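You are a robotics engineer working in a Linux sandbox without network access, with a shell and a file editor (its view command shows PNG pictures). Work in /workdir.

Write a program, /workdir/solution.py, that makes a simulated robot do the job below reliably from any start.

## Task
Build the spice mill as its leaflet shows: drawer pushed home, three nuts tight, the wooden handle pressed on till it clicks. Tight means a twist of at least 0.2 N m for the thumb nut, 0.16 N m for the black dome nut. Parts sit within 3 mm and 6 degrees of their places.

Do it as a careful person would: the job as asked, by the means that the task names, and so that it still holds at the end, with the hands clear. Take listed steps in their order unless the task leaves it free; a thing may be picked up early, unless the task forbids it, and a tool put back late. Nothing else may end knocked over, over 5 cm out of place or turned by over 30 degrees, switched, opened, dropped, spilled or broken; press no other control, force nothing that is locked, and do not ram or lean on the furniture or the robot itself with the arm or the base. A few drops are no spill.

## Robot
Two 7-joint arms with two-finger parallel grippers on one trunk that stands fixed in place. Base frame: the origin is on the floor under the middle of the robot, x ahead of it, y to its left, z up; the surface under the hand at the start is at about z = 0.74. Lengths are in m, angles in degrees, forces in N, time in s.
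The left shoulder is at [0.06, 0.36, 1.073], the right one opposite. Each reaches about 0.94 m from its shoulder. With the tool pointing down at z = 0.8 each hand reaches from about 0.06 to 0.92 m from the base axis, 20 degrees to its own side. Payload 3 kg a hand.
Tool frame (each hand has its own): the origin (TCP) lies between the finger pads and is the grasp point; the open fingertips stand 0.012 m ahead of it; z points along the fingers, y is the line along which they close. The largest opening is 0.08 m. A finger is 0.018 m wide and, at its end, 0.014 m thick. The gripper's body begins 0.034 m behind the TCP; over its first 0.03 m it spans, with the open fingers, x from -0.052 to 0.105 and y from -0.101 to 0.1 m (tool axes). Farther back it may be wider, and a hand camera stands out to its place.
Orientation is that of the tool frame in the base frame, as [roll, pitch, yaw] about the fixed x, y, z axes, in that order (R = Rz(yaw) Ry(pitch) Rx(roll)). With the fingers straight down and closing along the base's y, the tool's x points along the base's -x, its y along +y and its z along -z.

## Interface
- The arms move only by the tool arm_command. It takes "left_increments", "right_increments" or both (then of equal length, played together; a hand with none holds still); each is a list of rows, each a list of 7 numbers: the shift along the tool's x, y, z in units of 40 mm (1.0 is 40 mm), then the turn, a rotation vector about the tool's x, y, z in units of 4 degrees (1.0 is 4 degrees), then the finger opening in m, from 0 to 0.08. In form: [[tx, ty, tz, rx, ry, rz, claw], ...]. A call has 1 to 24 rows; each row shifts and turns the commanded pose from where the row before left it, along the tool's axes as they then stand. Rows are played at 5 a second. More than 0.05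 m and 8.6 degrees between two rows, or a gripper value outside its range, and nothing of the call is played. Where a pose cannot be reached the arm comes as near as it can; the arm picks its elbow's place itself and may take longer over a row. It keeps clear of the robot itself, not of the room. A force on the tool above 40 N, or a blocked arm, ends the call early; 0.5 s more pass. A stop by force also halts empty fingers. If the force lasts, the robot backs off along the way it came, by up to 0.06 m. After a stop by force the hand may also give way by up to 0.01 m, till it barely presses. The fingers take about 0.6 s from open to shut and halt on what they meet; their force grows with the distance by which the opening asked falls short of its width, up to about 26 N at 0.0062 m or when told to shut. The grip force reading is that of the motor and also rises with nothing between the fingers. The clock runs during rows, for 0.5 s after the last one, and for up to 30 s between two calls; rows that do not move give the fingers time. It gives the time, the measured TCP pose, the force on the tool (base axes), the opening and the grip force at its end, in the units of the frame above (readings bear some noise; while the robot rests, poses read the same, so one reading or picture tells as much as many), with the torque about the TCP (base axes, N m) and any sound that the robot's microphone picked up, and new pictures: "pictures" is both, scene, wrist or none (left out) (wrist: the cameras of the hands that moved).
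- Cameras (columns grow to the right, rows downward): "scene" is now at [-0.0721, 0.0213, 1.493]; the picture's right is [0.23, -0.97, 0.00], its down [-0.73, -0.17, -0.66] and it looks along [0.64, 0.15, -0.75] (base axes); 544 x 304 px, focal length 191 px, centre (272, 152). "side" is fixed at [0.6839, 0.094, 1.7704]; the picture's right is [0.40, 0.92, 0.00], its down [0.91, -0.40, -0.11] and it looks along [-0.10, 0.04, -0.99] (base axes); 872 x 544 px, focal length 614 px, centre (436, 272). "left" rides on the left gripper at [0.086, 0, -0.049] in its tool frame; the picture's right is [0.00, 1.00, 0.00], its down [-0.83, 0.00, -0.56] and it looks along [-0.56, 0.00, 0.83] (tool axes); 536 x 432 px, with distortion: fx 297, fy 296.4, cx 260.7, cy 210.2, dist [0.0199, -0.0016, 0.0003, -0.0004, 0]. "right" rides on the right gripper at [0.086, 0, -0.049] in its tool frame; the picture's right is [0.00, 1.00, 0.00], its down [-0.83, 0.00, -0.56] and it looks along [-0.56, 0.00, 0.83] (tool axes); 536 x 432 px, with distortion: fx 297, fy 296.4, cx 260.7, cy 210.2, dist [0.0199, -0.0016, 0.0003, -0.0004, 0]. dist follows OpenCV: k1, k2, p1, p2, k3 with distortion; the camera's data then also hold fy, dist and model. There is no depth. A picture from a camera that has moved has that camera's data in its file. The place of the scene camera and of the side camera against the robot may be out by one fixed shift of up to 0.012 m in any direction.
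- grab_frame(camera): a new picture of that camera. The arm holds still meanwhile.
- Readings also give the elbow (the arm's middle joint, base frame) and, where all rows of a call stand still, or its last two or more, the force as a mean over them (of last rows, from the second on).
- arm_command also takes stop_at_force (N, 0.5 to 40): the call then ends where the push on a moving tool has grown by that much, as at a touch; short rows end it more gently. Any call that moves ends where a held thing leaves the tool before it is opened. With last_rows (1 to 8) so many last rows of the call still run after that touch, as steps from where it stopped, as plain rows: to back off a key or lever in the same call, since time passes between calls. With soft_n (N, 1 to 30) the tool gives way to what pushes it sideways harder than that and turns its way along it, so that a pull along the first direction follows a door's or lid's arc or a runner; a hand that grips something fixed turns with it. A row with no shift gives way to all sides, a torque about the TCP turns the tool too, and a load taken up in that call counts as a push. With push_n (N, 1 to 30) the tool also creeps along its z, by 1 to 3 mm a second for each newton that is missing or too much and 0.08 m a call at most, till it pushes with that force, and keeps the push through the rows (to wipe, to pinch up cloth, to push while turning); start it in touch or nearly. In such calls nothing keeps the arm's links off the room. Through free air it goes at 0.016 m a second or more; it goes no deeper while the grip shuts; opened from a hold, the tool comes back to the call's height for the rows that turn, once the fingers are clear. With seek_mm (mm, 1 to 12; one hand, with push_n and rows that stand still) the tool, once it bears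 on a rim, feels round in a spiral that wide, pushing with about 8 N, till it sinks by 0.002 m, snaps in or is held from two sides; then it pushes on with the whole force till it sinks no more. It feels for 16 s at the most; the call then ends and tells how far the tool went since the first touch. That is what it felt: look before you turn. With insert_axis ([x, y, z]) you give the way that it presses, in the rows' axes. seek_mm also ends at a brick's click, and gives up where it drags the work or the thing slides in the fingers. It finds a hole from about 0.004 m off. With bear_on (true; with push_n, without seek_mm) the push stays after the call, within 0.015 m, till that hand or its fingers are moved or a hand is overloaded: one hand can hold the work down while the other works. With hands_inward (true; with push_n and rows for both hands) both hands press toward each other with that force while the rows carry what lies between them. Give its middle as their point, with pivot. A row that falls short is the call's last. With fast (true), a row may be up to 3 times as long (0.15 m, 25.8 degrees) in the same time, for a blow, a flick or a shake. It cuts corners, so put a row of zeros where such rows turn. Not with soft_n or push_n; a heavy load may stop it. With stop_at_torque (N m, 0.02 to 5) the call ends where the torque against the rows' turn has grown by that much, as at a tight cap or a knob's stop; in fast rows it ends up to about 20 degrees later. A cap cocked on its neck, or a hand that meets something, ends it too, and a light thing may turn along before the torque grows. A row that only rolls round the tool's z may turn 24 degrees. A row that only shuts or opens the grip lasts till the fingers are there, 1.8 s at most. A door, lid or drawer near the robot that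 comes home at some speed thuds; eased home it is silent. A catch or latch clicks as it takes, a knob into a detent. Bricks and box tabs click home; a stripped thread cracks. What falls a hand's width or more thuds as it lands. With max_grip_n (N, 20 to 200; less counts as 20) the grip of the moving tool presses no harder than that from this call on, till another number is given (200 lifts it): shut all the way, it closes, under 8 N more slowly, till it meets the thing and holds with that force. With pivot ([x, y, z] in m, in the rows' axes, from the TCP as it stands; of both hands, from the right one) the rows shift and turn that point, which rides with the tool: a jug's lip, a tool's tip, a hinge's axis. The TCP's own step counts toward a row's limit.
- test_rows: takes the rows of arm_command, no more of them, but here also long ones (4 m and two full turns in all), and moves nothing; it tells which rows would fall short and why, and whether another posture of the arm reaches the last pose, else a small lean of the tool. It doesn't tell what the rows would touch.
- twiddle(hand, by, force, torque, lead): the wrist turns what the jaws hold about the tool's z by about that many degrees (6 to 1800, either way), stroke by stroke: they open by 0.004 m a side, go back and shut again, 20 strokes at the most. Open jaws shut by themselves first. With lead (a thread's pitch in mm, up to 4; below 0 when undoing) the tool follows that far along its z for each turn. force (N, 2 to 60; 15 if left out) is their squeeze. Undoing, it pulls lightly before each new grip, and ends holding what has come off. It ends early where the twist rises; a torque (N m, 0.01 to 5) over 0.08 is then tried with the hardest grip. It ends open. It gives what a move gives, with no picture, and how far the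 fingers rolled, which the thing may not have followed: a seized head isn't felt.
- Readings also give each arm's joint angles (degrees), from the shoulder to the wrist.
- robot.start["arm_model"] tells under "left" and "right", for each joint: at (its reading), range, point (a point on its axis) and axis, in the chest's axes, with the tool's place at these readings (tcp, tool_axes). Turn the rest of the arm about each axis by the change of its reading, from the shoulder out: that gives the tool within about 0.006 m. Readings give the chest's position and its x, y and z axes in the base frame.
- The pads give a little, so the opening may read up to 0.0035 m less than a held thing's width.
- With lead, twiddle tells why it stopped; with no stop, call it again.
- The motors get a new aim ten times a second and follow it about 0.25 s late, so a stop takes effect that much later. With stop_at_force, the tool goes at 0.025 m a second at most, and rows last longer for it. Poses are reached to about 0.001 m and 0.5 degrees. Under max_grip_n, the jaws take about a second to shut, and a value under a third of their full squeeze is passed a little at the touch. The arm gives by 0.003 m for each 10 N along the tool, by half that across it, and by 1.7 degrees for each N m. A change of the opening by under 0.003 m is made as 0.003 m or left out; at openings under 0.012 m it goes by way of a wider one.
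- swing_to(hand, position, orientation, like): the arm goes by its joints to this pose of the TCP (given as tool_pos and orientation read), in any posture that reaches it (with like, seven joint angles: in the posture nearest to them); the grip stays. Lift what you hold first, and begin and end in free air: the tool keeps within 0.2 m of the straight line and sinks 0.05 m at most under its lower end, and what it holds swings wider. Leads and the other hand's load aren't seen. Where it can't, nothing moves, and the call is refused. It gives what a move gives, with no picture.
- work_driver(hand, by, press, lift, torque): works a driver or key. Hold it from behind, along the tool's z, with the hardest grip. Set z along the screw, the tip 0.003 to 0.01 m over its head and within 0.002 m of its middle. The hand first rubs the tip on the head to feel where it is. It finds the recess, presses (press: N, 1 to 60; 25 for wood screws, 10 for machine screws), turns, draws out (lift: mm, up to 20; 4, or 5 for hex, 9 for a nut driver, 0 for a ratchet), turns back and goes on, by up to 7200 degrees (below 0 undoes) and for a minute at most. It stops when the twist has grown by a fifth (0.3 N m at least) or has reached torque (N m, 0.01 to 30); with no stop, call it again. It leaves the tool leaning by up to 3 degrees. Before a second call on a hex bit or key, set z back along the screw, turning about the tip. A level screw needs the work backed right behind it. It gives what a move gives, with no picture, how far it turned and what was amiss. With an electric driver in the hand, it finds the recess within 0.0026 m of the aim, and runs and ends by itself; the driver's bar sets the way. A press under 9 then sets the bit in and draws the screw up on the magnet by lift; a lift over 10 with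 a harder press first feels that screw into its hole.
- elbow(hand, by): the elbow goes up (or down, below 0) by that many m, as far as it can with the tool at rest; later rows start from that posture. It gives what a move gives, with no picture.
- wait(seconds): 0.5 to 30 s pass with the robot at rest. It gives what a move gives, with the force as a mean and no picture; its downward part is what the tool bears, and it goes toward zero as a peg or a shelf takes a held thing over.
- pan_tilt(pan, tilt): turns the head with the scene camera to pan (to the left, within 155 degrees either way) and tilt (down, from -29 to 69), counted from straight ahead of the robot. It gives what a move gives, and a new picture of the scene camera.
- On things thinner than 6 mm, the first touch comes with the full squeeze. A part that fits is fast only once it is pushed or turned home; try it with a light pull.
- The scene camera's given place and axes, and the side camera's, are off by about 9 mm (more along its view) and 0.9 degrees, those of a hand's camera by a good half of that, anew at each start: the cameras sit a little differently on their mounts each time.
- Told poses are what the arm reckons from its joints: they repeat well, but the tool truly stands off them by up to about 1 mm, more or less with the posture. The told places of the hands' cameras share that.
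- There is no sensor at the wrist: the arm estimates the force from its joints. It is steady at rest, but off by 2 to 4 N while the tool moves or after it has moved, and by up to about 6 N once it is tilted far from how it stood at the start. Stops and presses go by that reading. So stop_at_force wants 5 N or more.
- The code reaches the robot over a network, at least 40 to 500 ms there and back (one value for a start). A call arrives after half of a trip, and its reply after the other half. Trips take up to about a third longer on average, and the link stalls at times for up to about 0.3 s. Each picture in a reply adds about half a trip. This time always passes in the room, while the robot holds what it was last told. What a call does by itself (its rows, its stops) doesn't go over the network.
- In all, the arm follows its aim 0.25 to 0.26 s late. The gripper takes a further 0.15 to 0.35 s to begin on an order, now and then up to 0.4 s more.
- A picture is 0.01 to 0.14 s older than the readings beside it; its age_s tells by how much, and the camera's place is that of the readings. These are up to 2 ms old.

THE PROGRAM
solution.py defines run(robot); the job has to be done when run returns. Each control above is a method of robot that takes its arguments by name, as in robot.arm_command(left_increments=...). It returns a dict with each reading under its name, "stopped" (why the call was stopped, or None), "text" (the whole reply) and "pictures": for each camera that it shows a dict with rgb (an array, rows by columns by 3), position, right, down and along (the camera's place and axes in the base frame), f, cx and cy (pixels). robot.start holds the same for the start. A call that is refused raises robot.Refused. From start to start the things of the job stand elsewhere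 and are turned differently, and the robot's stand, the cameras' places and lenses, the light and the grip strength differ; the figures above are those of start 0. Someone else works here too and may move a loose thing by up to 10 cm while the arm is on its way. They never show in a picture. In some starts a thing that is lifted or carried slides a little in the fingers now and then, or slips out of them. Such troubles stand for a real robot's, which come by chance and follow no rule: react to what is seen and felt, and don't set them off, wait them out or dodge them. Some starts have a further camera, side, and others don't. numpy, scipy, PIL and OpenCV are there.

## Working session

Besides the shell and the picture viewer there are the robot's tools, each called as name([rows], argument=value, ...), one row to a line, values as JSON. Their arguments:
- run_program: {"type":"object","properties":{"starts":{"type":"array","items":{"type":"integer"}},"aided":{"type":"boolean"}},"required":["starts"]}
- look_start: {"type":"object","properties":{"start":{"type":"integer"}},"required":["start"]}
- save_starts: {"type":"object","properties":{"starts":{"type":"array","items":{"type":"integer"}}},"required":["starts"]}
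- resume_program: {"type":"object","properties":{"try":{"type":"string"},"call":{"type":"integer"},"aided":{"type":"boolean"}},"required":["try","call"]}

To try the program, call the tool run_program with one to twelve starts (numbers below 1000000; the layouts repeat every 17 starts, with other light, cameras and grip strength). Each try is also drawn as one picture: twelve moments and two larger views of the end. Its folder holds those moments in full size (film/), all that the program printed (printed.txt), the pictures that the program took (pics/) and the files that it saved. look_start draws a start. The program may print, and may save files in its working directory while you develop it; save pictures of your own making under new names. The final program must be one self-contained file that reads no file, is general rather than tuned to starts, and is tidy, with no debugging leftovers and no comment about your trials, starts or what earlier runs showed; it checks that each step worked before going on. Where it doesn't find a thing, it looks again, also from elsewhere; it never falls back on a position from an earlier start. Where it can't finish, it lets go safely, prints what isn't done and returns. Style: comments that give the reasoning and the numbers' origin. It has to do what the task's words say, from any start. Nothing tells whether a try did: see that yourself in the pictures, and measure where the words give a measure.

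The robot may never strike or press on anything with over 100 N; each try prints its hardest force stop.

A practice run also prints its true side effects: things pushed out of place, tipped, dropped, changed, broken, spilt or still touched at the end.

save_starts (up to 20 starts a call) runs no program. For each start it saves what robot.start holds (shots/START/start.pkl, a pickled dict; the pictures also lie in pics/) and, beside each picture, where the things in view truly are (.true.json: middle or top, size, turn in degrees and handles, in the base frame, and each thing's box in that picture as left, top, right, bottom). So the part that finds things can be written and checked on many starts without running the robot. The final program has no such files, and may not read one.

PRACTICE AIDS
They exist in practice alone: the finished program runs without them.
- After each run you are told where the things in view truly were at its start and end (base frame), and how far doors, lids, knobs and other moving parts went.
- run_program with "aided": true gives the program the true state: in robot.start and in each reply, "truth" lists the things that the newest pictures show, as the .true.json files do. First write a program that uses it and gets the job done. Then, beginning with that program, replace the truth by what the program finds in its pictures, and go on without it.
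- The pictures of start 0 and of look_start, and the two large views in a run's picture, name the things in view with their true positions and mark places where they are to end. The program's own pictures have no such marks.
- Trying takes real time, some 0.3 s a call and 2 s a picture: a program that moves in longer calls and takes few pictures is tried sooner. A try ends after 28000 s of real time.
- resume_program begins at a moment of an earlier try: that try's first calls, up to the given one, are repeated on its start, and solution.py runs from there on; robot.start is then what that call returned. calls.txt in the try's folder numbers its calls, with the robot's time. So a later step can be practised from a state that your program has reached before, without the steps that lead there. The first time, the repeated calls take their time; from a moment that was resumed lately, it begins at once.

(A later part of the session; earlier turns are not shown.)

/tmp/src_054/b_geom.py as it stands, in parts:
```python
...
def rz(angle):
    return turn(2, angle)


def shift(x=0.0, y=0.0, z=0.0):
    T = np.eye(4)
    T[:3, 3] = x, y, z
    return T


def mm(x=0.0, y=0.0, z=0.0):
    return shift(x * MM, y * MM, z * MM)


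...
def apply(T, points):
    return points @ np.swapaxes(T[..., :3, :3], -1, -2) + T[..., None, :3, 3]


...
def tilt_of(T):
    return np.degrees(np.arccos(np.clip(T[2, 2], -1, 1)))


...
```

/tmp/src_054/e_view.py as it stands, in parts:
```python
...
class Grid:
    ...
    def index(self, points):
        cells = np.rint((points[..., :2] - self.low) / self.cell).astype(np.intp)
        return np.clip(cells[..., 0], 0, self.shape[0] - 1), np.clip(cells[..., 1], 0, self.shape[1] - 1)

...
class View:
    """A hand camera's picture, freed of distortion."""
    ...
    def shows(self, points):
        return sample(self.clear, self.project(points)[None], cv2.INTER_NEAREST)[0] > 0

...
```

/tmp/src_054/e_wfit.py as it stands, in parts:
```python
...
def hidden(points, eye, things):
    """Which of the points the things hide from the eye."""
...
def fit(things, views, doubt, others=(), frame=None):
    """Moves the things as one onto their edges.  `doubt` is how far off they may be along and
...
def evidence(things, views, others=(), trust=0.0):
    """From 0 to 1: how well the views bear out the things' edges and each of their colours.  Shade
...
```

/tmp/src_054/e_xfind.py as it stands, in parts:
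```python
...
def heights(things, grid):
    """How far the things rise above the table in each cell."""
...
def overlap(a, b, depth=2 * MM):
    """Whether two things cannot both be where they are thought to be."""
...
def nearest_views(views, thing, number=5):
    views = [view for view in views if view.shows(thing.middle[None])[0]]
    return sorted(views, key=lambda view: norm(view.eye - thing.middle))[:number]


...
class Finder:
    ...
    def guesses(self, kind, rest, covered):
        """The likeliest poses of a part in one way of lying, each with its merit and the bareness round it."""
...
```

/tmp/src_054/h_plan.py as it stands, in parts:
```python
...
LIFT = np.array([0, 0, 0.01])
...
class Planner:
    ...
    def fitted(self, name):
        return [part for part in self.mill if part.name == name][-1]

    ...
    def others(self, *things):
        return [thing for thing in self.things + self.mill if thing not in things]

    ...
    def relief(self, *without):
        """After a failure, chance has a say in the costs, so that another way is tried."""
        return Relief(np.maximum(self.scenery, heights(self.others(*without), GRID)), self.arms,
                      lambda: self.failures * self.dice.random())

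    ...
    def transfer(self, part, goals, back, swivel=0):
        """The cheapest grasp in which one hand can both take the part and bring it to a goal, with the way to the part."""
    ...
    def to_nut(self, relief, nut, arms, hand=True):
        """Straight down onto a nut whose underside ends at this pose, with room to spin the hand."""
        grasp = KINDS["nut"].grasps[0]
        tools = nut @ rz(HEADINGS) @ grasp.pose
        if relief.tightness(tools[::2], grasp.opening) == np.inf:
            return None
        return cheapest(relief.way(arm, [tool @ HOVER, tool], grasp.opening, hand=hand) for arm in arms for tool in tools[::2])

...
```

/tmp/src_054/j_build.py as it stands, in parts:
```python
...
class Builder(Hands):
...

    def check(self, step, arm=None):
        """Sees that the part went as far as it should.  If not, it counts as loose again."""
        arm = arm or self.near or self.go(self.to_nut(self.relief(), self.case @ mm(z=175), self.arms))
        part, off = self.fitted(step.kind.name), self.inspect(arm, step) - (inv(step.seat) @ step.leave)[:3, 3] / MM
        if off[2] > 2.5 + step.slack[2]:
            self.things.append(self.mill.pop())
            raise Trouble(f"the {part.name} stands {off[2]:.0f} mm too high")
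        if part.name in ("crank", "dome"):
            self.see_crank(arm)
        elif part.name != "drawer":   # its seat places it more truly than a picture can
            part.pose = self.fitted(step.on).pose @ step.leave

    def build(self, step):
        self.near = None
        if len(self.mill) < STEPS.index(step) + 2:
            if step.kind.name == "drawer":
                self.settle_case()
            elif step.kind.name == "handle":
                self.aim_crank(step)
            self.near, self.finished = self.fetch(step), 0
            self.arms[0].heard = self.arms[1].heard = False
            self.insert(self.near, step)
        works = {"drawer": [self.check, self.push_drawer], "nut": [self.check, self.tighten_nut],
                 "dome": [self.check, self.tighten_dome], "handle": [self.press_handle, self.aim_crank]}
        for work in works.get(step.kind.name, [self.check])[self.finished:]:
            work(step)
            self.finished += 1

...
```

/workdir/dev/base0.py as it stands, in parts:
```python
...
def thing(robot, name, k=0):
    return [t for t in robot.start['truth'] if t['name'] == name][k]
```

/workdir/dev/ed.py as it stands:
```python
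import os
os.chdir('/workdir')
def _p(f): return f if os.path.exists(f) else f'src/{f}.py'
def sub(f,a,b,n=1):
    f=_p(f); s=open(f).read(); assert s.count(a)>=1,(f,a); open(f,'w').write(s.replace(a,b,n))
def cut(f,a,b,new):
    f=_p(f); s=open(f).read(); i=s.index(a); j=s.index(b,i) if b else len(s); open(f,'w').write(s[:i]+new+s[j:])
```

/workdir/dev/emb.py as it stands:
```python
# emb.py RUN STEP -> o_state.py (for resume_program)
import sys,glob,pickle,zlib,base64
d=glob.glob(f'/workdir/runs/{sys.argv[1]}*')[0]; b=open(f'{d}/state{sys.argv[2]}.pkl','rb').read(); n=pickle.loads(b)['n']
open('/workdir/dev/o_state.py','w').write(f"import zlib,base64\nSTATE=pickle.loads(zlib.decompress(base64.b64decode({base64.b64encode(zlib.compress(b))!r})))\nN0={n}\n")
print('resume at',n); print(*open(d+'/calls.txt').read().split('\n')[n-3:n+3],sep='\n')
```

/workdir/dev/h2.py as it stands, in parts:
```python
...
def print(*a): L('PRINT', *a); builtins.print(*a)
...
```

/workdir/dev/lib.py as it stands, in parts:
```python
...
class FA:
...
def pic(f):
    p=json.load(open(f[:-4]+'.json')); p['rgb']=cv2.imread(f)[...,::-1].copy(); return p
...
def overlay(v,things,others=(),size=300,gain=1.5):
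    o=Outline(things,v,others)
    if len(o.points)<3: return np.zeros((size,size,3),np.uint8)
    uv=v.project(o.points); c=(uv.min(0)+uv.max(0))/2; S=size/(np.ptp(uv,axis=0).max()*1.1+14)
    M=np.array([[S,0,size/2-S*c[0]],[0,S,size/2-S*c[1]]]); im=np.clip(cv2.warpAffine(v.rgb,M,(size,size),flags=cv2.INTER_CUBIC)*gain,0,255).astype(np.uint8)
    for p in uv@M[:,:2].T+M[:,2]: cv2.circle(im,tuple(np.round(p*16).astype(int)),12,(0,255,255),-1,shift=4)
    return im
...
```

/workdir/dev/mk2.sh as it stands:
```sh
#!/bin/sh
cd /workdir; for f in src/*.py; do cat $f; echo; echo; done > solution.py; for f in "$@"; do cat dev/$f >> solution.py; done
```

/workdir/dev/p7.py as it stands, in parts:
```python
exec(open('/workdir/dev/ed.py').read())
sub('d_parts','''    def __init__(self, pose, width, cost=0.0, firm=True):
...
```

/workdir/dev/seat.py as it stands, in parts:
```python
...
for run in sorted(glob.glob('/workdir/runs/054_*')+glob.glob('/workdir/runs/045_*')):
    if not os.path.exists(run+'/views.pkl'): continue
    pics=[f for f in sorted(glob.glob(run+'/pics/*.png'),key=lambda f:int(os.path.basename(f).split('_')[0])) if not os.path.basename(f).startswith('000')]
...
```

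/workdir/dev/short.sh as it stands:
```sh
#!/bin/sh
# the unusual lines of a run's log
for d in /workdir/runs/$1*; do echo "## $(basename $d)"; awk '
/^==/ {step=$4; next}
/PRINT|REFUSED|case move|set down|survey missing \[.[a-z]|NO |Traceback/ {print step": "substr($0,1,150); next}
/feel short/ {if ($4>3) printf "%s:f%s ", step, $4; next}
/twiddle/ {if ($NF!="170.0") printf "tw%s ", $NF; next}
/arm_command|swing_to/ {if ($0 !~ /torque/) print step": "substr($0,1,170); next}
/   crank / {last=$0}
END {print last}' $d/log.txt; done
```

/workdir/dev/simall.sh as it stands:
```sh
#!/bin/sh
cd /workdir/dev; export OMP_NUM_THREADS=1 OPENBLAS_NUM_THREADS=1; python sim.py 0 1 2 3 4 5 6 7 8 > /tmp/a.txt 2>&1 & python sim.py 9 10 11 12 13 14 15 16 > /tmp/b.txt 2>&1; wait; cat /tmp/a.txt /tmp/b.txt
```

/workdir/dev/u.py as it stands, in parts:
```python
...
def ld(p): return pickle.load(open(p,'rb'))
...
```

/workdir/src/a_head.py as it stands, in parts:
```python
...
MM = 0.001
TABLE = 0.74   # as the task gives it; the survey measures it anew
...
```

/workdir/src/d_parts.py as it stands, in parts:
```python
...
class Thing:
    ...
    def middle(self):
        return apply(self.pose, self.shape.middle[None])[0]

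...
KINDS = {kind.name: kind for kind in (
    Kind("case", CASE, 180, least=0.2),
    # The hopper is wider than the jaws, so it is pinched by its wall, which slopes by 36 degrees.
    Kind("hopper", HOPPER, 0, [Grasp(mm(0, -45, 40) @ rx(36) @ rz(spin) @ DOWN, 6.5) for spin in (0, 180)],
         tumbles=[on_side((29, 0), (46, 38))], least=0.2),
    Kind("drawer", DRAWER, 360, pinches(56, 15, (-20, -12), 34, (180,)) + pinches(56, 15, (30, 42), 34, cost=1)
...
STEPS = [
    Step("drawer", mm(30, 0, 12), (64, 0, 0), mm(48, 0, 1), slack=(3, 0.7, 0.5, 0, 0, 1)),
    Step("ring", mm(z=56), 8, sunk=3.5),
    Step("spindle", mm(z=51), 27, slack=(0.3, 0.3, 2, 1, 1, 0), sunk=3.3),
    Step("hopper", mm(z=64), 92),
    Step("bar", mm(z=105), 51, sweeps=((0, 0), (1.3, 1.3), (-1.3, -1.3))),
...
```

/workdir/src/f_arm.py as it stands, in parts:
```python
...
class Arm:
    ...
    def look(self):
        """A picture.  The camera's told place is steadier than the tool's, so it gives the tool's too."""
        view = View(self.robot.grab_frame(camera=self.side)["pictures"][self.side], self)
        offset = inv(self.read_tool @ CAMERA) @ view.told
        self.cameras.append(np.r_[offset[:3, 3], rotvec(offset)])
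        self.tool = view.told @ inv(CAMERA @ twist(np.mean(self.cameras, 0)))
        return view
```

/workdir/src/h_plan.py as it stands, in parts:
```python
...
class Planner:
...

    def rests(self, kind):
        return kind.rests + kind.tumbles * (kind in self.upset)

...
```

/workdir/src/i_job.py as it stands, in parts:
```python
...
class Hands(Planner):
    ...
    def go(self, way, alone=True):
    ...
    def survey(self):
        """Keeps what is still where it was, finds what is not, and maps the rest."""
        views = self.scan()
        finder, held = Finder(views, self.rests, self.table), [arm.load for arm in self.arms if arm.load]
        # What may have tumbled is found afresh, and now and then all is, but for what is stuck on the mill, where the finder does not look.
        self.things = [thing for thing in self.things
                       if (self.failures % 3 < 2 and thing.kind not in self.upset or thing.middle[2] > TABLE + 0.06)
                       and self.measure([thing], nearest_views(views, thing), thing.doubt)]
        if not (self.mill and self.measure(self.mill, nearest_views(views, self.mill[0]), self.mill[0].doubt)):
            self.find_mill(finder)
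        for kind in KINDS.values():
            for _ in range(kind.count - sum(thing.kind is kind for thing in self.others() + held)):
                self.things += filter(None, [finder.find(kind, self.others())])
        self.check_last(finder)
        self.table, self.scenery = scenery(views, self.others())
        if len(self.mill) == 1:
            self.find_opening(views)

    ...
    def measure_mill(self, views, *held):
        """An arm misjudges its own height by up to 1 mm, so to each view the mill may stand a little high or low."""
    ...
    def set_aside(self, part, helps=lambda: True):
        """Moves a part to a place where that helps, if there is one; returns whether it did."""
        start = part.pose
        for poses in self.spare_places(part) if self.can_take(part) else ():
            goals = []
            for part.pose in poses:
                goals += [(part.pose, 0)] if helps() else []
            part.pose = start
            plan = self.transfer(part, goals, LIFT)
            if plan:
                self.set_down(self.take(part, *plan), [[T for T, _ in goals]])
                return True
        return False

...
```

```bash
cd /workdir/dev; sed -i "s#if not os.path.exists(run+'/views.pkl'): continue#if not os.path.exists(run+'/views.pkl') or not glob.glob(run+'/state*.pkl'): continue#" seat.py; timeout 570 python seat.py
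```

```text
('bar', 'neg') 11 min [0.07 0.04 0.  ] med [0.12 0.06 0.01] max [0.15 0.08 0.02]
('bar', 'pos') 11 min [0.73 0.64 0.54] med [0.78 0.75 0.71] max [0.82 0.79 0.76]
('collar', 'neg') 10 min [0.11 0.08 0.05] med [0.37 0.3  0.23] max [0.86 0.72 0.58]
('collar', 'pos') 10 min [0.54 0.42 0.26] med [0.67 0.57 0.49] max [0.8  0.65 0.58]
('crank', 'neg') 10 min [0.15 0.08 0.01] med [0.21 0.11 0.01] max [0.28 0.16 0.04]
('crank', 'pos') 20 min [0.68 0.57 0.45] med [0.76 0.7  0.64] max [0.87 0.81 0.76]
('dome', 'neg') 20 min [0.18 0.09 0.  ] med [0.31 0.16 0.  ] max [0.6  0.3  0.01]
('dome', 'pos') 30 min [0.57 0.48 0.39] med [0.77 0.69 0.59] max [0.85 0.79 0.75]
('handle', 'neg') 30 min [0.11 0.06 0.  ] med [0.22 0.12 0.01] max [0.34 0.18 0.05]
('hopper', 'neg') 11 min [0.14 0.08 0.02] med [0.18 0.11 0.04] max [0.22 0.14 0.06]
('hopper', 'pos') 11 min [0.57 0.5  0.36] med [0.66 0.55 0.45] max [0.68 0.59 0.52]
('nut', 'neg') 37 min [0.05 0.02 0.  ] med [0.1  0.06 0.  ] max [0.29 0.24 0.18]
('nut', 'pos') 63 min [0.57 0.47 0.12] med [0.69 0.6  0.52] max [0.87 0.74 0.68]
('ring', 'pos') 11 min [0.63 0.37 0.11] med [0.75 0.51 0.29] max [0.81 0.6  0.42]
('spindle', 'neg') 11 min [0.08 0.04 0.01] med [0.1  0.06 0.01] max [0.15 0.09 0.02]
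('spindle', 'pos') 11 min [0.38 0.28 0.17] med [0.48 0.34 0.2 ] max [0.53 0.44 0.36]
('washer', 'neg') 30 min [0.12 0.06 0.  ] med [0.2 0.1 0. ] max [0.33 0.16 0.  ]
('washer', 'pos') 10 min [0.7  0.58 0.42] med [0.74 0.64 0.56] max [0.87 0.78 0.69]
```

```bash
cd /workdir/dev; cat > /tmp/e1.py <<'E'
exec(open('/workdir/dev/ed.py').read())
sub('j_build','''    def check(self, step, arm=None):
        """Sees that the part went as far as it should.  If not, it counts as loose again."""
        arm = arm or self.near or self.go(self.to_nut(self.relief(), self.case @ mm(z=175), self.arms))
''','''    def over_mill(self):
        return self.go(self.to_nut(self.relief(), self.case @ mm(z=175), self.arms))

    def look_on_seat(self, step):
        """A part that slipped out of the fingers and is not on the table may have fallen into its place."""
        view = self.over_mill().look()
        self.measure_mill([view])
        part = Thing(step.kind, self.fitted(step.on).pose @ step.leave)
        fit([part], [view], step.slack, self.others(), part.pose)
        if evidence([part], [view], self.others(), 0.5) > 0.35:   # the mill's own edges can score up to 0.3 there
            self.mill.append(part)
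            self.finished = 0

    def check(self, step, arm=None):
        """Sees that the part went as far as it should.  If not, it counts as loose again."""
        arm = arm or self.near or self.over_mill()
''')
sub('j_build','''        self.near = None
        if len(self.mill) < STEPS.index(step) + 2:
''','''        self.near, before = None, STEPS.index(step) + 1
        if self.failures and len(self.mill) == before and self.missing(step.kind):
            self.look_on_seat(step)
        if len(self.mill) == before:
''')
sub('h_plan','''    def rests(self, kind):''','''    def missing(self, kind):
        return kind.count - sum(thing.kind is kind for thing in self.others() + [arm.load for arm in self.arms if arm.load])

    def rests(self, kind):''')
sub('i_job','''        finder, held = Finder(views, self.rests, self.table), [arm.load for arm in self.arms if arm.load]
''','''        finder = Finder(views, self.rests, self.table)
''')
sub('i_job','''range(kind.count - sum(thing.kind is kind for thing in self.others() + held)):''','''range(self.missing(kind)):''')
sub('i_job','''            goals = []
            for part.pose in poses:
''','''            goals = []
            for part.pose in poses if self.transfer(part, [(T, 0) for T in poses], LIFT) else ():
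''')
E
python /tmp/e1.py; cd ..; grep -n "len(self.mill)" src/*.py; sed -n '/def persist/,/return False/p' src/j_build.py
```

```text
src/i_job.py:93:        if len(self.mill) == 1:
src/i_job.py:99:        stray = len(self.mill) > 1 and finder.find(last.kind, self.others())
src/j_build.py:257:        if self.failures and len(self.mill) == before and self.missing(step.kind):
src/j_build.py:259:        if len(self.mill) == before:
    def persist(self, step):
        for self.failures in range(ATTEMPTS):
            try:
                if self.failures or not self.mill:
                    self.recover()
                self.build(step)
                return True
            except Trouble as trouble:
                print(f"Attempt {self.failures + 1} at the {step.kind.name} failed: {trouble}.")
                self.upset |= {step.kind, self.touched}
        return False
```

```bash
cd /workdir/dev; cat > /tmp/e1.py <<'E'
exec(open('/workdir/dev/ed.py').read())
sub('j_build','''        self.near, before = None, STEPS.index(step) + 1
        if self.failures and len(self.mill) == before and self.missing(step.kind):
            self.look_on_seat(step)
        if len(self.mill) == before:
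''','''        number = STEPS.index(step) + 1
        if len(self.mill) < number:   # the part before has come off again
            self.build(STEPS[number - 2])
        self.near = None
        if len(self.mill) == number and self.missing(step.kind):
            self.look_on_seat(step)
        if len(self.mill) == number:
''')
E
python /tmp/e1.py; python emb.py 055 7 2>&1 | tail -8; ls ../runs/055_start107 | head -20; tail -5 ../runs/055_start107/calls.txt; grep -n "^58[0-9] " ../runs/055_start107/calls.txt | cut -c1-150
```

```text
resume at 564
562 1251.9 s arm_command
563 1254.1 s arm_command
564 1254.2 s grab_frame
565 1258.4 s swing_to
566 1259.2 s arm_command
567 1259.3 s grab_frame
calls.txt
film
film.png
log.txt
pics
printed.txt
solution.py
state6.pkl
state7.pkl
trace.pkl
views.pkl
626 1332.5 s swing_to
627 1332.6 s grab_frame
628 1334.8 s swing_to
629 1334.9 s grab_frame
630 1357.2 s swing_to
580:580 1277.1 s swing_to
581:581 1278.5 s swing_to
582:582 1281.3 s swing_to
583:583 1283.4 s swing_to
584:584 1285.4 s arm_command
585:585 1285.5 s grab_frame
586:586 1286.8 s swing_to
587:587 1286.9 s grab_frame
588:588 1289.0 s swing_to
589:589 1289.2 s grab_frame
```

```bash
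cd /workdir; dev/mk2.sh h2.py o_state.py; python -c "import ast;ast.parse(open('solution.py').read())"; rm -rf /tmp/src_055; cp -r src /tmp/src_055; (dev/simall.sh > /tmp/simall.txt 2>&1 &) ; echo started
```

```text
started
```

resume_program(try="055_start107", call=564, aided=true)

```text
start 107: the program ran to its end; ended at 1934 s after 362 calls; force stops 4, the hardest at 55 N; side effects: none; picture: runs/056_start107/film.png
truly, at the start (base frame, m): mill case middle [0.51, -0.015, 0.802], turned 1.0 degrees; mill drawer middle [0.415, 0.21, 0.758], turned -95.0 degrees; grinding ring middle [0.662, 0.349, 0.751], turned -114.0 degrees; mill spindle middle [0.556, 0.363, 0.792], turned -174.0 degrees; copper hopper middle [0.693, 0.13, 0.76], turned -175.0 degrees; bridge bar middle [0.626, -0.148, 0.758], turned -91.0 degrees; nylon washer middle [0.741, -0.121, 0.756], turned -91.0 degrees; steel collar middle [0.642, 0.22, 0.748], turned -61.0 degrees; red crank middle [0.725, -0.074, 0.751], turned -149.0 degrees; thumb nut middle [0.411, 0.472, 0.747], turned -54.0 degrees; thumb nut middle [0.764, 0.282, 0.747], turned 68.0 degrees; black dome nut middle [0.531, 0.206, 0.751], turned 154.0 degrees; wooden crank handle middle [0.642, 0.044, 0.753], turned 69.0 degrees; spindle holder middle [0.505, 0.35, 0.749], turned -90.0 degrees; brass post middle [0.5, -0.319, 0.787], turned -90.0 degrees; mill parts rest middle [0.681, -0.149, 0.747], turned -91.0 degrees
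truly, at the end (base frame, m): mill case middle [0.464, -0.045, 0.802], turned -61.0 degrees; mill drawer middle [0.479, -0.071, 0.77], turned -61.0 degrees; grinding ring middle [0.464, -0.044, 0.807], turned -159.0 degrees; mill spindle middle [0.464, -0.044, 0.843], turned 111.0 degrees; copper hopper middle [0.464, -0.045, 0.824], turned 124.0 degrees; bridge bar middle [0.464, -0.045, 0.849], turned -61.0 degrees; nylon washer middle [0.464, -0.045, 0.855], turned -83.0 degrees; steel collar middle [0.464, -0.044, 0.865], turned -107.0 degrees; red crank middle [0.483, -0.078, 0.883], turned -61.0 degrees; thumb nut middle [0.495, -0.1, 0.86], turned 85.0 degrees; thumb nut middle [0.545, 0.119, 0.753], turned 1.0 degrees; black dome nut middle [0.464, -0.044, 0.894], turned 76.0 degrees; wooden crank handle middle [0.531, -0.023, 0.752], turned -134.0 degrees; brass post middle [0.5, -0.363, 0.787], turned -90.0 degrees; brass post middle [0.5, -0.319, 0.787], turned -90.0 degrees; brass post middle [0.5, -0.407, 0.787], turned -90.0 degrees
Attempt 1 at the handle failed: no handle is in sight.
Attempt 2 at the handle failed: no handle is in sight.
Attempt 3 at the handle failed: no handle is in sight.
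Attempt 4 at the handle failed: no handle is in sight.
Not done: handle 926 calls, t=1934, cpu 123
```

```bash
cd /workdir; dev/short.sh 054_start107; dev/short.sh 055; dev/short.sh 056; cat /tmp/simall.txt | tail -20
```

```text
## 054_start107
drawer:   case move (array([ 0.465, -0.045]), -60, 'right')
drawer:   case moved [ 0.465 -0.044] -60.4
drawer:   case move None
drawer:f67.5 drawer:f67.6 drawer:f67.5 drawer:f5.2 spindle:f3.4 nut:     #173 swing_to left [-15.4, -29.3, 14.5] stopped (left hand): the held thing left the tool; the commanded pose is now the measured one  
nut: PRINT Attempt 1 at the nut failed: the nut slipped out of the fingers.
nut:     #235 swing_to left [-17.5, -16.7, 10.6] stopped (left hand): the held thing left the tool; the commanded pose is now the measured one  
nut: PRINT Attempt 2 at the nut failed: the nut slipped out of the fingers.
nut:   #281 survey missing ['washer', 'handle'] [ 0.464 -0.042] -60
nut: REFUSED swing_to it found no way there; nothing moved
nut: REFUSED swing_to it found no way there; nothing moved
tw128.0 tw17.0 nut: PRINT Attempt 1 at the nut failed: no hand can get at the nut.
nut:   #408 survey missing ['washer', 'handle'] [ 0.464 -0.044] -61
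nut: PRINT Attempt 2 at the nut failed: no hand can get at the nut.
nut:   #460 survey missing ['washer', 'handle'] [ 0.464 -0.044] -61
nut: PRINT Attempt 3 at the nut failed: no hand can get at the nut.
nut:   #512 survey missing ['washer', 'handle'] [ 0.464 -0.044] -61
nut: PRINT Attempt 4 at the nut failed: no hand can get at the nut.
nut: PRINT Not done: nut, washer, collar, crank, dome, handle 524 calls, t=1043, cpu 247

## 055_start107
nut:   #380 set down
nut:     #397 arm_command left [-0.6, 2.4, 0.7] stopped in row 6 (left hand): the held thing left the tool; the commanded pose is now the measured one  
nut: PRINT Attempt 1 at the nut failed: the nut slipped out of the fingers.
nut:   #443 survey missing ['handle'] [ 0.463 -0.043] -60
nut:f3.4 nut:   #491 set down
nut:f6.9 nut:f8.3 tw135.0 tw1.0 washer:     #581 swing_to right [0.8, 2.2, -1.0] stopped (right hand): the held thing left the tool; the commanded pose is now the measured one  
washer: PRINT Attempt 1 at the washer failed: the washer slipped out of the fingers.
washer:   #629 survey missing ['washer', 'handle'] [ 0.463 -0.043] -60
washer: PRINT Attempt 2 at the washer failed: no washer is in sight.
washer: PRINT Not done: washer, collar, crank, dome, handle 630 calls, t=1357, cpu 1152

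## 056_start107
crank:f7.9 dome:f3.1 handle: PRINT Attempt 1 at the handle failed: no handle is in sight.
handle:   #809 survey missing ['handle'] [ 0.463 -0.043] -61
handle: PRINT Attempt 2 at the handle failed: no handle is in sight.
handle:   #865 survey missing ['handle'] [ 0.464 -0.043] -61
handle: PRINT Attempt 3 at the handle failed: no handle is in sight.
handle:   #918 survey missing ['handle'] [ 0.464 -0.043] -61
handle: PRINT Attempt 4 at the handle failed: no handle is in sight.
handle: PRINT Not done: handle 926 calls, t=1934, cpu 123
   crank -0.1 d-s -35 s-c -8 c-m 0
0 OK 109s h0.29 case [0.58 0.08] -80 -> [0.6  0.12] -135; ASIDE crank [0.44 0.11]; az60; az-0
1 OK 105s h0.27 case [0.51 0.05] -165 -> [0.48 0.05] 30; ASIDE drawer [0.4  0.21]; via1; az30; ASIDE handle [0.67 0.  ]; az0
2 OK 54s h0.32 via1; via1; edge; via1; ASIDE dome [0.45 0.01]; az105; az-0
3 OK 71s h0.27 ASIDE drawer [0.32 0.07]; ASIDE crank [0.4  0.03]; az30; az0
4 OK 72s h0.29 ASIDE drawer [0.34 0.13]; az60; az-0
5 OK 117s h0.36 case [ 0.51 -0.02] 1 -> [ 0.5  -0.06] 75; az-120; az-0
6 OK 108s h0.36 case [0.55 0.09] 6 -> [0.47 0.12] 60; ASIDE drawer [ 0.39 -0.12]; edge; via1; az-120; az0
7 OK 95s h0.32 case [0.73 0.12] -13 -> [0.69 0.14] -120; az45; az-0
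8 OK 94s h0.26 case [0.6  0.12] -86 -> [0.4  0.05] -90; az60; ASIDE handle [ 0.59 -0.  ]; az0; via1
9 OK 135s h0.29 case [0.62 0.1 ] -115 -> [0.54 0.11] -90; ASIDE crank [0.35 0.03]; az30; ASIDE handle [ 0.41 -0.04]; az0
10 OK 155s h0.26 case [0.58 0.18] -96 -> [0.57 0.18] -105; ASIDE crank [0.44 0.06]; az30; az-0
11 OK 113s h0.36 case [0.55 0.23] 20 -> [0.48 0.23] 15; via1; az45; edge; az0
12 OK 86s h0.24 case [0.49 0.13] 59 -> [0.39 0.05] 45; az30; az-0
13 OK 31s h0.27 ASIDE drawer [0.61 0.07]; edge; az-45; az-0
14 OK 93s h0.42 case [0.63 0.18] 0 -> [0.59 0.2 ] -60; ASIDE drawer [0.38 0.13]; via1; az-30; az-0
15 OK 34s h0.32 ASIDE crank [0.62 0.14]; !no nut is in sight.; edge; via1; via1; az45; az0
16 OK 63s h0.32 case [0.63 0.22] 96 -> [0.6  0.29] -105; ASIDE crank [ 0.44 -0.03]; !no nut is in sight.; az30; az-0
```

View /workdir/runs/056_start107/film.png

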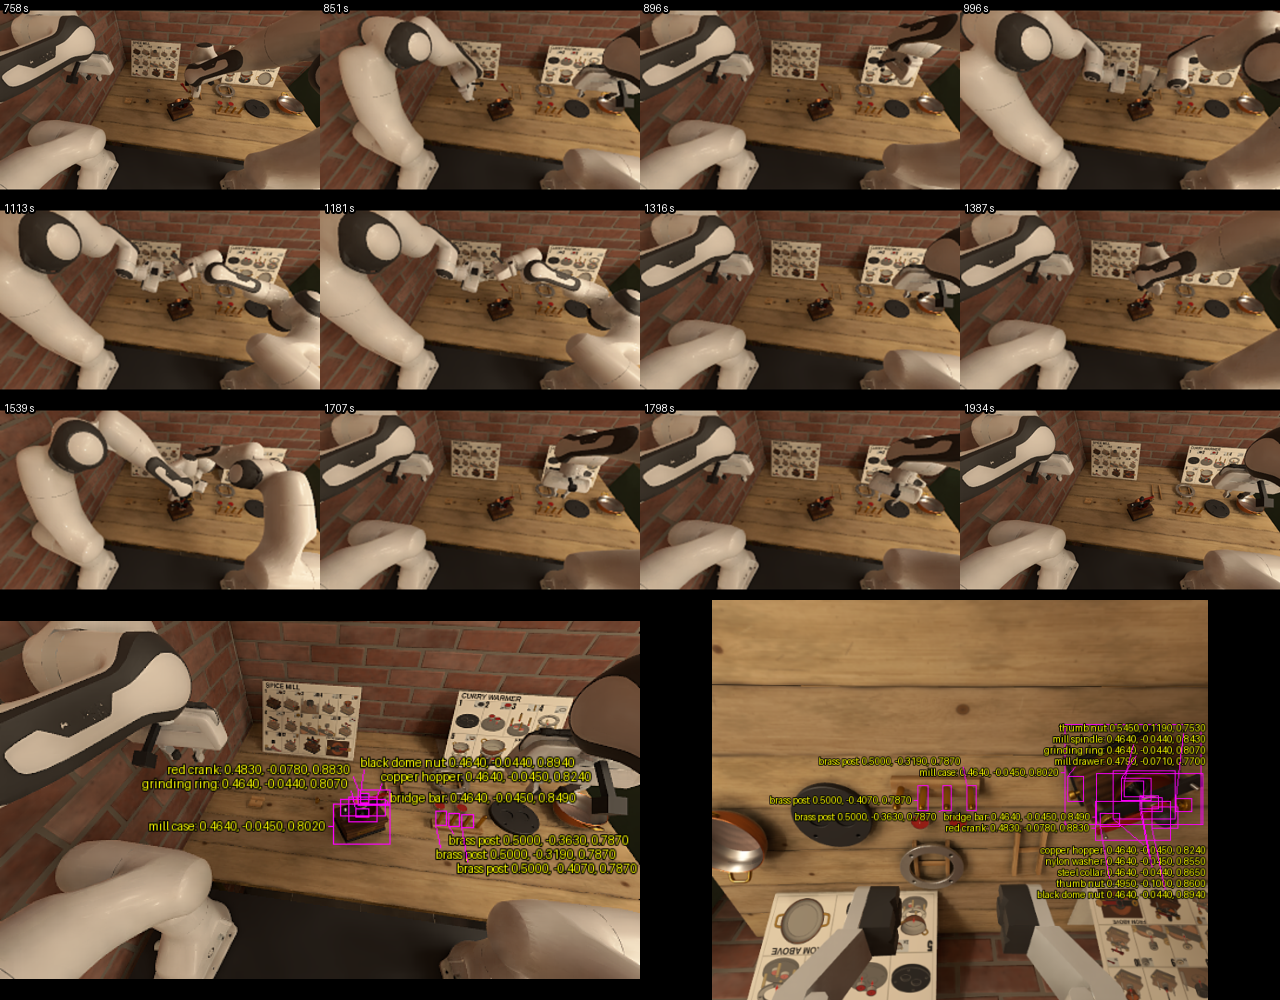

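```bash
cd /workdir/runs/056_start107; ls film; grep -n "truth\|nutx1" log.txt | head; ls pics/*.png | awk -F/ '{print $2}' | sort -n | tr '\n' ' ' | cut -c1-700; cat > /tmp/m.py <<'E'
import cv2,glob,numpy as np,os
f=sorted(glob.glob('/workdir/runs/056_start107/pics/*.png'),key=lambda f:int(os.path.basename(f).split('_')[0]))
f=[x for x in f if not os.path.basename(x).startswith('000')]
sel=[f[-4],f[-3],f[-14],f[-15]]
print(sel)
im=[np.clip(cv2.imread(x)*1.3,0,255).astype(np.uint8) for x in sel]
h=min(i.shape[0] for i in im); w=min(i.shape[1] for i in im)
cv2.imwrite('/tmp/m.png',np.vstack([np.hstack([i[:h,:w] for i in im[:2]]),np.hstack([i[:h,:w] for i in im[2:]])]))
E
python /tmp/m.py
```

```text
00_758s.png
01_851s.png
02_896s.png
03_996s.png
04_1113s.png
05_1181s.png
06_1316s.png
07_1387s.png
08_1539s.png
09_1707s.png
10_1798s.png
11_1934s.png
616_right.png 622_right.png 639_right.png 645_right.png 649_left.png 665_left.png 670_left.png 675_right.png 677_right.png 679_right.png 682_right.png 698_right.png 707_right.png 708_right.png 712_left.png 728_left.png 733_left.png 734_left.png 742_left.png 796_left.png 801_left.png 804_left.png 811_left.png 813_left.png 820_left.png 823_left.png 825_left.png 827_left.png 829_left.png 831_left.png 833_left.png 835_left.png 837_left.png 839_left.png 841_left.png 843_left.png 848_right.png 850_right.png 852_right.png 854_right.png 856_right.png 858_right.png 860_right.png 862_right.png 864_right.png 866_right.png 868_right.png 872_left.png 876_right.png 880_left.png 882_left.png 884_left.png 8
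['/workdir/runs/056_start107/pics/977_right.png', '/workdir/runs/056_start107/pics/979_right.png', '/workdir/runs/056_start107/pics/954_left.png', '/workdir/runs/056_start107/pics/952_left.png']
```

View /tmp/m.png

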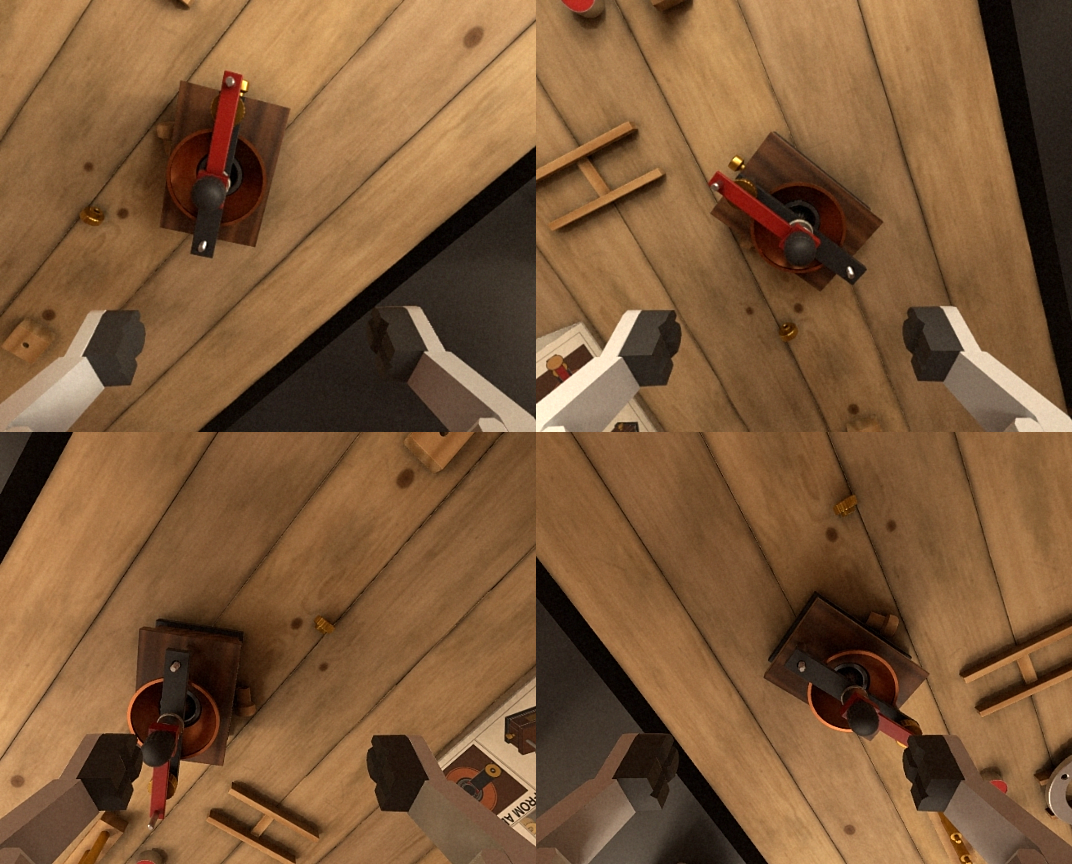

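```bash
cd /workdir/dev; cat > hs.py <<'E'
exec(open('lib.py').read())
run='/workdir/runs/056_start107'; st=ld(run+'/state11.pkl')
f=sorted(glob.glob(run+'/pics/*.png'),key=lambda f:int(os.path.basename(f).split('_')[0]))
A={}
for k,h in enumerate(('left','right')):
    A[h]=FA(h); A[h].mount,A[h].cast=st['arms'][k][:2]
V=[View(pic(x),A[x.split('_')[-1][:-4]]) for x in f[-23:-1]]
print([os.path.basename(x) for x in f[-24:]])
things=[Thing(KINDS[n],T) for n,T in st['things']+st['mill']]
K=KINDS['handle']; true=np.array([.531,-.023,.752])
best=[]
for yaw in range(0,360,10):
    t=Thing(K,shift(*true[:2],TABLE)@rz(yaw)@K.rests[0]); vs=nearest_views(V,t); fit([t],vs,t.doubt,things); best.append((evidence([t],vs,things),yaw,t))
e,yaw,t=max(best,key=lambda b:b[0]); print(e,yaw,t.middle,[round(evidence([t],[v],things),2) for v in nearest_views(V,t,12)],[round(evidence([t],[v],things,1),2) for v in nearest_views(V,t,12)])
cv2.imwrite('/tmp/m.png',np.vstack([np.hstack([overlay(v,[t],things,200) for v in nearest_views(V,t,12)[k:k+6]]) for k in (0,6)])[...,::-1])
F=Finder(V,lambda k:k.rests+k.tumbles,st['table']); cov=np.uint8(heights(things,F.grid)>0)
for m,al,g in F.guesses(K,K.rests[0],cov): print(round(float(m),4),round(float(al),2),((g.middle-true)*1e3).round())
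E
python hs.py
```

```text
['934_left.png', '936_left.png', '938_left.png', '940_left.png', '942_left.png', '944_left.png', '946_left.png', '948_left.png', '950_left.png', '952_left.png', '954_left.png', '958_right.png', '960_right.png', '962_right.png', '964_right.png', '966_right.png', '968_right.png', '970_right.png', '972_right.png', '975_right.png', '977_right.png', '979_right.png', '982_right.png', '986_left.png']
0.13566725547484376 330 [ 0.53079745 -0.021526    0.75266851] [np.float64(0.0), np.float64(0.08), np.float64(0.16), np.float64(0.13), np.float64(0.12), np.float64(0.12), np.float64(0.06), np.float64(0.19), np.float64(0.07), np.float64(0.06), np.float64(0.04), np.float64(0.0)] [np.float64(0.0), np.float64(0.3), np.float64(0.39), np.float64(0.49), np.float64(0.46), np.float64(0.52), np.float64(0.18), np.float64(0.61), np.float64(0.34), np.float64(0.23), np.float64(0.19), np.float64(0.0)]
0.1774 1.0 [ 189. -345.    1.]
0.1062 1.0 [ -33. -283.    1.]
0.1032 1.0 [ -31. -313.    1.]
0.103 1.0 [ -31. -357.    1.]
0.1014 0.79 [ 137. -131.    1.]
0.0985 0.97 [ -43. -295.    1.]
0.0831 0.95 [ 215. -125.    1.]
0.08 0.83 [ 219. -185.    1.]
0.0792 1.0 [ 15. 155.   1.]
0.0787 0.91 [ 201. -347.    1.]
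0.0768 0.8 [ 203. -187.    1.]
0.0736 0.81 [ 123. -169.    1.]
0.0735 0.92 [ 203. -127.    1.]
0.073 0.94 [ -23. -293.    1.]
0.073 0.98 [ 159. -191.    1.]
0.0726 0.86 [399. -71.   1.]
```

View /tmp/m.png

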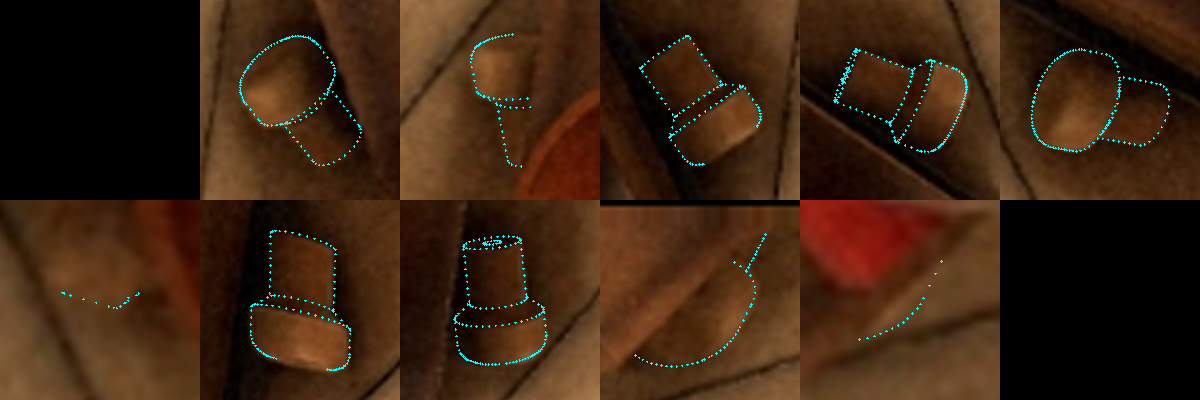

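```bash
cd /workdir/dev; sed -n 110,160p ../src/e_view.py; cat ../src/g_room.py | sed -n 1,60p; grep -n "dust" ../src/c_shape.py
```

```text
    @cached_property
    def pattern(self):
        """Light and dark at half size, with the same contrast wherever there is any."""
        light = blur(self.log[..., 0], 1.5)[::2, ::2]
        light -= blur(light, 4)
        return light / np.sqrt(blur(light ** 2, 4) + 0.02 ** 2) * self.clear[::2, ::2]

    def shows(self, points):
        return sample(self.clear, self.project(points)[None], cv2.INTER_NEAREST)[0] > 0

    def project(self, points, into=None):
        p = apply(inv(self.pose) if into is None else into, points) @ self.lens.T
        return p[..., :2] / np.maximum(p[..., 2:], 1e-3)

    def plane(self, grid, z):
        """The homography from a grid's columns and rows at a height to the pixels."""
        return self.lens @ inv(self.pose)[:3] @ [[0, grid.cell, grid.low[0]], [grid.cell, 0, grid.low[1]], [0, 0, z], [0, 0, 1]]

    def from_above(self, picture, grid, z=TABLE, method=cv2.INTER_LINEAR):
        """The picture as it falls on a level plane."""
        return warp(picture, self.plane(grid, z), grid.shape, method)


def calibrate(arm, views):
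    """Finds how the camera sits on the hand: only then does the table's grain coincide in all views."""
    arm.cast = np.median([view.log[::2, ::2, 1:].copy() for view in views], (0, 1, 2))
    for cell, sigma in (6, 5), (4, 2.5), (2, 1), (2, 0.7):
        grid = Grid(*SURVEYED, cell * MM)
        light = [view.colour[..., 0] for view in views]
        grain = [np.tanh((blur(each, sigma) - blur(each, 3 * sigma)) / 0.15) for each in light]
        seen = np.array([view.from_above(cv2.erode(view.bare, np.ones((9, 9))), grid) for view in views], "f")
        seen *= seen.sum(0) > 1

        def misfit(mount):
            arm.mount = mount
            maps = np.array([view.from_above(each, grid) for view, each in zip(views, grain)])
            return seen * (maps - (seen * maps).sum(0) / np.maximum(seen.sum(0), 1))

        for _ in range(4):
            mount, steps = arm.mount, np.diag([0.5, 0.5, 0.5, 1.5, 1.5, 1.5]) * sigma * MM
            error = misfit(mount)
            # Patches that disagree are things of the table's colour standing on it.
            unrest = blur((error ** 2).sum(0), 3) / (blur(seen.sum(0), 3) + 1e-6)
            weight = (seen / (1 + (unrest / np.median(unrest[seen.any(0)])) ** 2))[seen > 0]
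            slopes = np.array([(misfit(mount @ twist(d)) - misfit(mount @ twist(-d)))[seen > 0] / 2 for d in steps])
            change = np.linalg.solve(slopes * weight @ slopes.T + 1e-6 * np.eye(6), -slopes * weight @ error[seen > 0])
            arm.mount = mount @ twist(change @ steps)
# ---------------------------------------------------------------------------
# The room, as a map of heights above the table.
# ---------------------------------------------------------------------------

GRID = Grid(*SURVEYED, 2 * MM)
CEILING = 0.27   # nothing on the table is taller; the hands start above this


def depths(view, views):
    """For each pixel the depth at which its pattern matches that of two or more neighbouring views, else 0."""
    near = sorted(views, key=lambda other: apart(other.pose, view.pose) + 0.3 * norm(other.pose[:3, 2] - view.pose[:3, 2]))[1:6]
    best, found, half = np.ones_like(view.pattern), np.zeros_like(view.pattern), np.diag([0.5, 0.5, 1])
    for nearness in np.linspace(1 / 0.16, 1 / 0.6, 80):
        total = 0
        for other in near:
            T = inv(other.pose) @ view.pose
            homography = half @ other.lens @ (T[:3, :3] + np.outer(T[:3, 3], [0, 0, nearness])) @ inv(half @ view.lens)
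            total = total + warp(other.pattern, homography, best.shape)
        match = blur(total * view.pattern, 5)
        found[match > best], best = 1 / nearness, np.maximum(match, best)
    return cv2.resize(cv2.erode(found, disc(4)), view.clear.shape[::-1], interpolation=cv2.INTER_NEAREST)


def scenery(views, things):
    """Where the table is, and the heights of all that is no part of the kit.
    The air is free wherever a camera saw through it, to the bare table or to a matched pattern."""
    known = cv2.dilate(np.uint8(heights(things, GRID) > 0), disc(10))
    bare, seen = (sum(view.from_above(getattr(view, mask), GRID).astype(int) for view in views) for mask in ("bare", "clear"))
    # Patches of the table's colour on other things are small, and so are knots and the gaps between planks.
    table = np.uint8(bare > 0.5 * seen) | known
    for change, radius in (cv2.MORPH_OPEN, 4), (cv2.MORPH_CLOSE, 6), (cv2.MORPH_OPEN, 12):
        table = cv2.morphologyEx(table, change, disc(radius))
    labels = cv2.connectedComponents(table)[1]
    table = np.uint8(labels == np.bincount(labels[labels > 0]).argmax())
    top, points = np.full(GRID.shape, CEILING, np.float32), GRID.points(*np.indices(GRID.shape))
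    for view in views:
        on_table = warp(table, inv(view.plane(GRID, TABLE)), view.clear.shape)
        free = depths(view, views) - 6 * MM if (view.clear > on_table).mean() > 0.2 else np.zeros(on_table.shape, "f")
        free = np.where(on_table, np.float32(cv2.erode(view.bare, disc(2))), free * view.clear)
        depth = np.float32((points - view.eye) @ view.pose[:3, 2])
        for z in np.arange(0, CEILING, 0.01):
            limit = view.from_above(free, GRID, TABLE + z, cv2.INTER_NEAREST)
            top[(limit > np.abs(depth + z * view.pose[2, 2])) & (top > z)] = z
    top[(table > 0) & (top < 0.05)] = 0
    top = cv2.dilate(top * (1 - known), disc(1)) * (1 - known)
    top[:int(np.median(table.argmax(0))) + 12] = 0   # between the robot and the table
    top[:, table.sum(0) < 0.1 / GRID.cell] = 2       # beside the table there may be a wall
    return table > 0, top


class Way:
    """How an arm gets to work: it swings to `hover`, arriving in the posture `joints`, and goes on straight to `tool`."""

    def __init__(self, arm, joints, hover, tool, opening, cost):
        self.arm, self.joints, self.hover, self.tool, self.opening, self.cost = arm, joints, hover, tool, opening, cost


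def cheapest(ways):
    return min(filter(None, ways), key=lambda way: way.cost, default=None)

164:    def dust(self):
```

```bash
cd /workdir/dev; cat > hs.py <<'E'
exec(open('lib.py').read())
def load(run,stn,sl):
    st=ld(run+f'/state{stn}.pkl')
    f=sorted(glob.glob(run+'/pics/*.png'),key=lambda f:int(os.path.basename(f).split('_')[0]))
    f=[x for x in f if not os.path.basename(x).startswith('000')]
    A={}
    for k,h in enumerate(('left','right')):
        A[h]=FA(h); A[h].mount,A[h].cast=st['arms'][k][:2]
    return st,[View(pic(x),A[x.split('_')[-1][:-4]]) for x in f[sl]]
FOOT=np.array([(x,y,0) for x in range(-96,97,16) for y in np.linspace(-73,73,10) if abs(x)==96 or abs(y)==73])*MM
def shade(kind,V,taken,case):
    out=[]
    for place in apply(case,FOOT):
        views=[v for v in V if v.shows(place[None])[0] and not hidden(place[None],v.eye,taken)[0]]
        views=sorted(views,key=lambda v:norm(v.eye-place))[:3]
        for rest in (kind.rests+kind.tumbles)*bool(views):
            for yaw in range(0,360,45 if 1<tilt_of(rest)<179 else 360):
                t=Thing(kind,shift(*place[:2],TABLE)@rz(yaw)@rest); fit([t],views,(7,7,0,0,0,18),taken)
                if not any(overlap(t,o) for o in taken): out.append((evidence([t],views,taken,.5),evidence([t],views,taken,1),t))
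    return sorted(out,key=lambda o:-o[0])
for run,stn,sl,kinds in (('056_start107',11,slice(-23,-1),('handle','nut','washer','collar','dome')),('054_start100',0,slice(0,22),('handle','washer','collar','dome'))):
    st,V=load('/workdir/runs/'+run,stn,sl); things=[Thing(KINDS[n],T) for n,T in st['things']+st['mill']]; case=st['mill'][0][1]
    for k in kinds:
        t0=time.time(); o=shade(KINDS[k],V,things,case)
        print(run,k,round(time.time()-t0),[(round(a,2),round(b,2),(apply(inv(case),t.middle[None])[0,:2]*1e3).round().tolist()) for a,b,t in o[:4]],flush=True)
E
timeout 575 python hs.py 2>&1 | sed 's/np.float64//g'
```

```text
056_start107 handle 46 [((0.3), (0.48), [13.0, 69.0]), ((0.29), (0.44), [13.0, 69.0]), ((0.29), (0.44), [13.0, 69.0]), ((0.23), (0.36), [31.0, 74.0])]
056_start107 nut 91 [((0.25), (0.34), [18.0, 71.0]), ((0.25), (0.46), [58.0, 69.0]), ((0.23), (0.41), [43.0, 77.0]), ((0.23), (0.31), [18.0, 72.0])]
056_start107 washer 13 [((0.15), (0.31), [22.0, 72.0]), ((0.13), (0.25), [22.0, 72.0]), ((0.12), (0.24), [90.0, 14.0]), ((0.12), (0.24), [89.0, 12.0])]
056_start107 collar 5 [((0.15), (0.31), [21.0, 73.0]), ((0.14), (0.27), [21.0, 73.0]), ((0.13), (0.22), [87.0, 3.0]), ((0.12), (0.22), [89.0, 10.0])]
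056_start107 dome 40 [((0.23), (0.46), [21.0, 74.0]), ((0.22), (0.44), [21.0, 74.0]), ((0.22), (0.44), [21.0, 74.0]), ((0.22), (0.43), [20.0, 74.0])]
054_start100 handle 42 [((0.16), (0.27), [102.0, 6.0]), ((0.15), (0.26), [102.0, 5.0]), ((0.15), (0.25), [101.0, 53.0]), ((0.15), (0.24), [102.0, 53.0])]
054_start100 washer 12 [((0.1), (0.2), [70.0, 18.0]), ((0.09), (0.18), [91.0, -28.0]), ((0.09), (0.18), [36.0, 84.0]), ((0.09), (0.17), [91.0, -28.0])]
054_start100 collar 4 [((0.12), (0.17), [94.0, -27.0]), ((0.12), (0.17), [94.0, -28.0]), ((0.11), (0.18), [94.0, -2.0]), ((0.11), (0.17), [94.0, -3.0])]
054_start100 dome 39 [((0.18), (0.36), [93.0, -3.0]), ((0.18), (0.35), [95.0, -4.0]), ((0.17), (0.34), [95.0, -4.0]), ((0.17), (0.34), [93.0, 33.0])]
```

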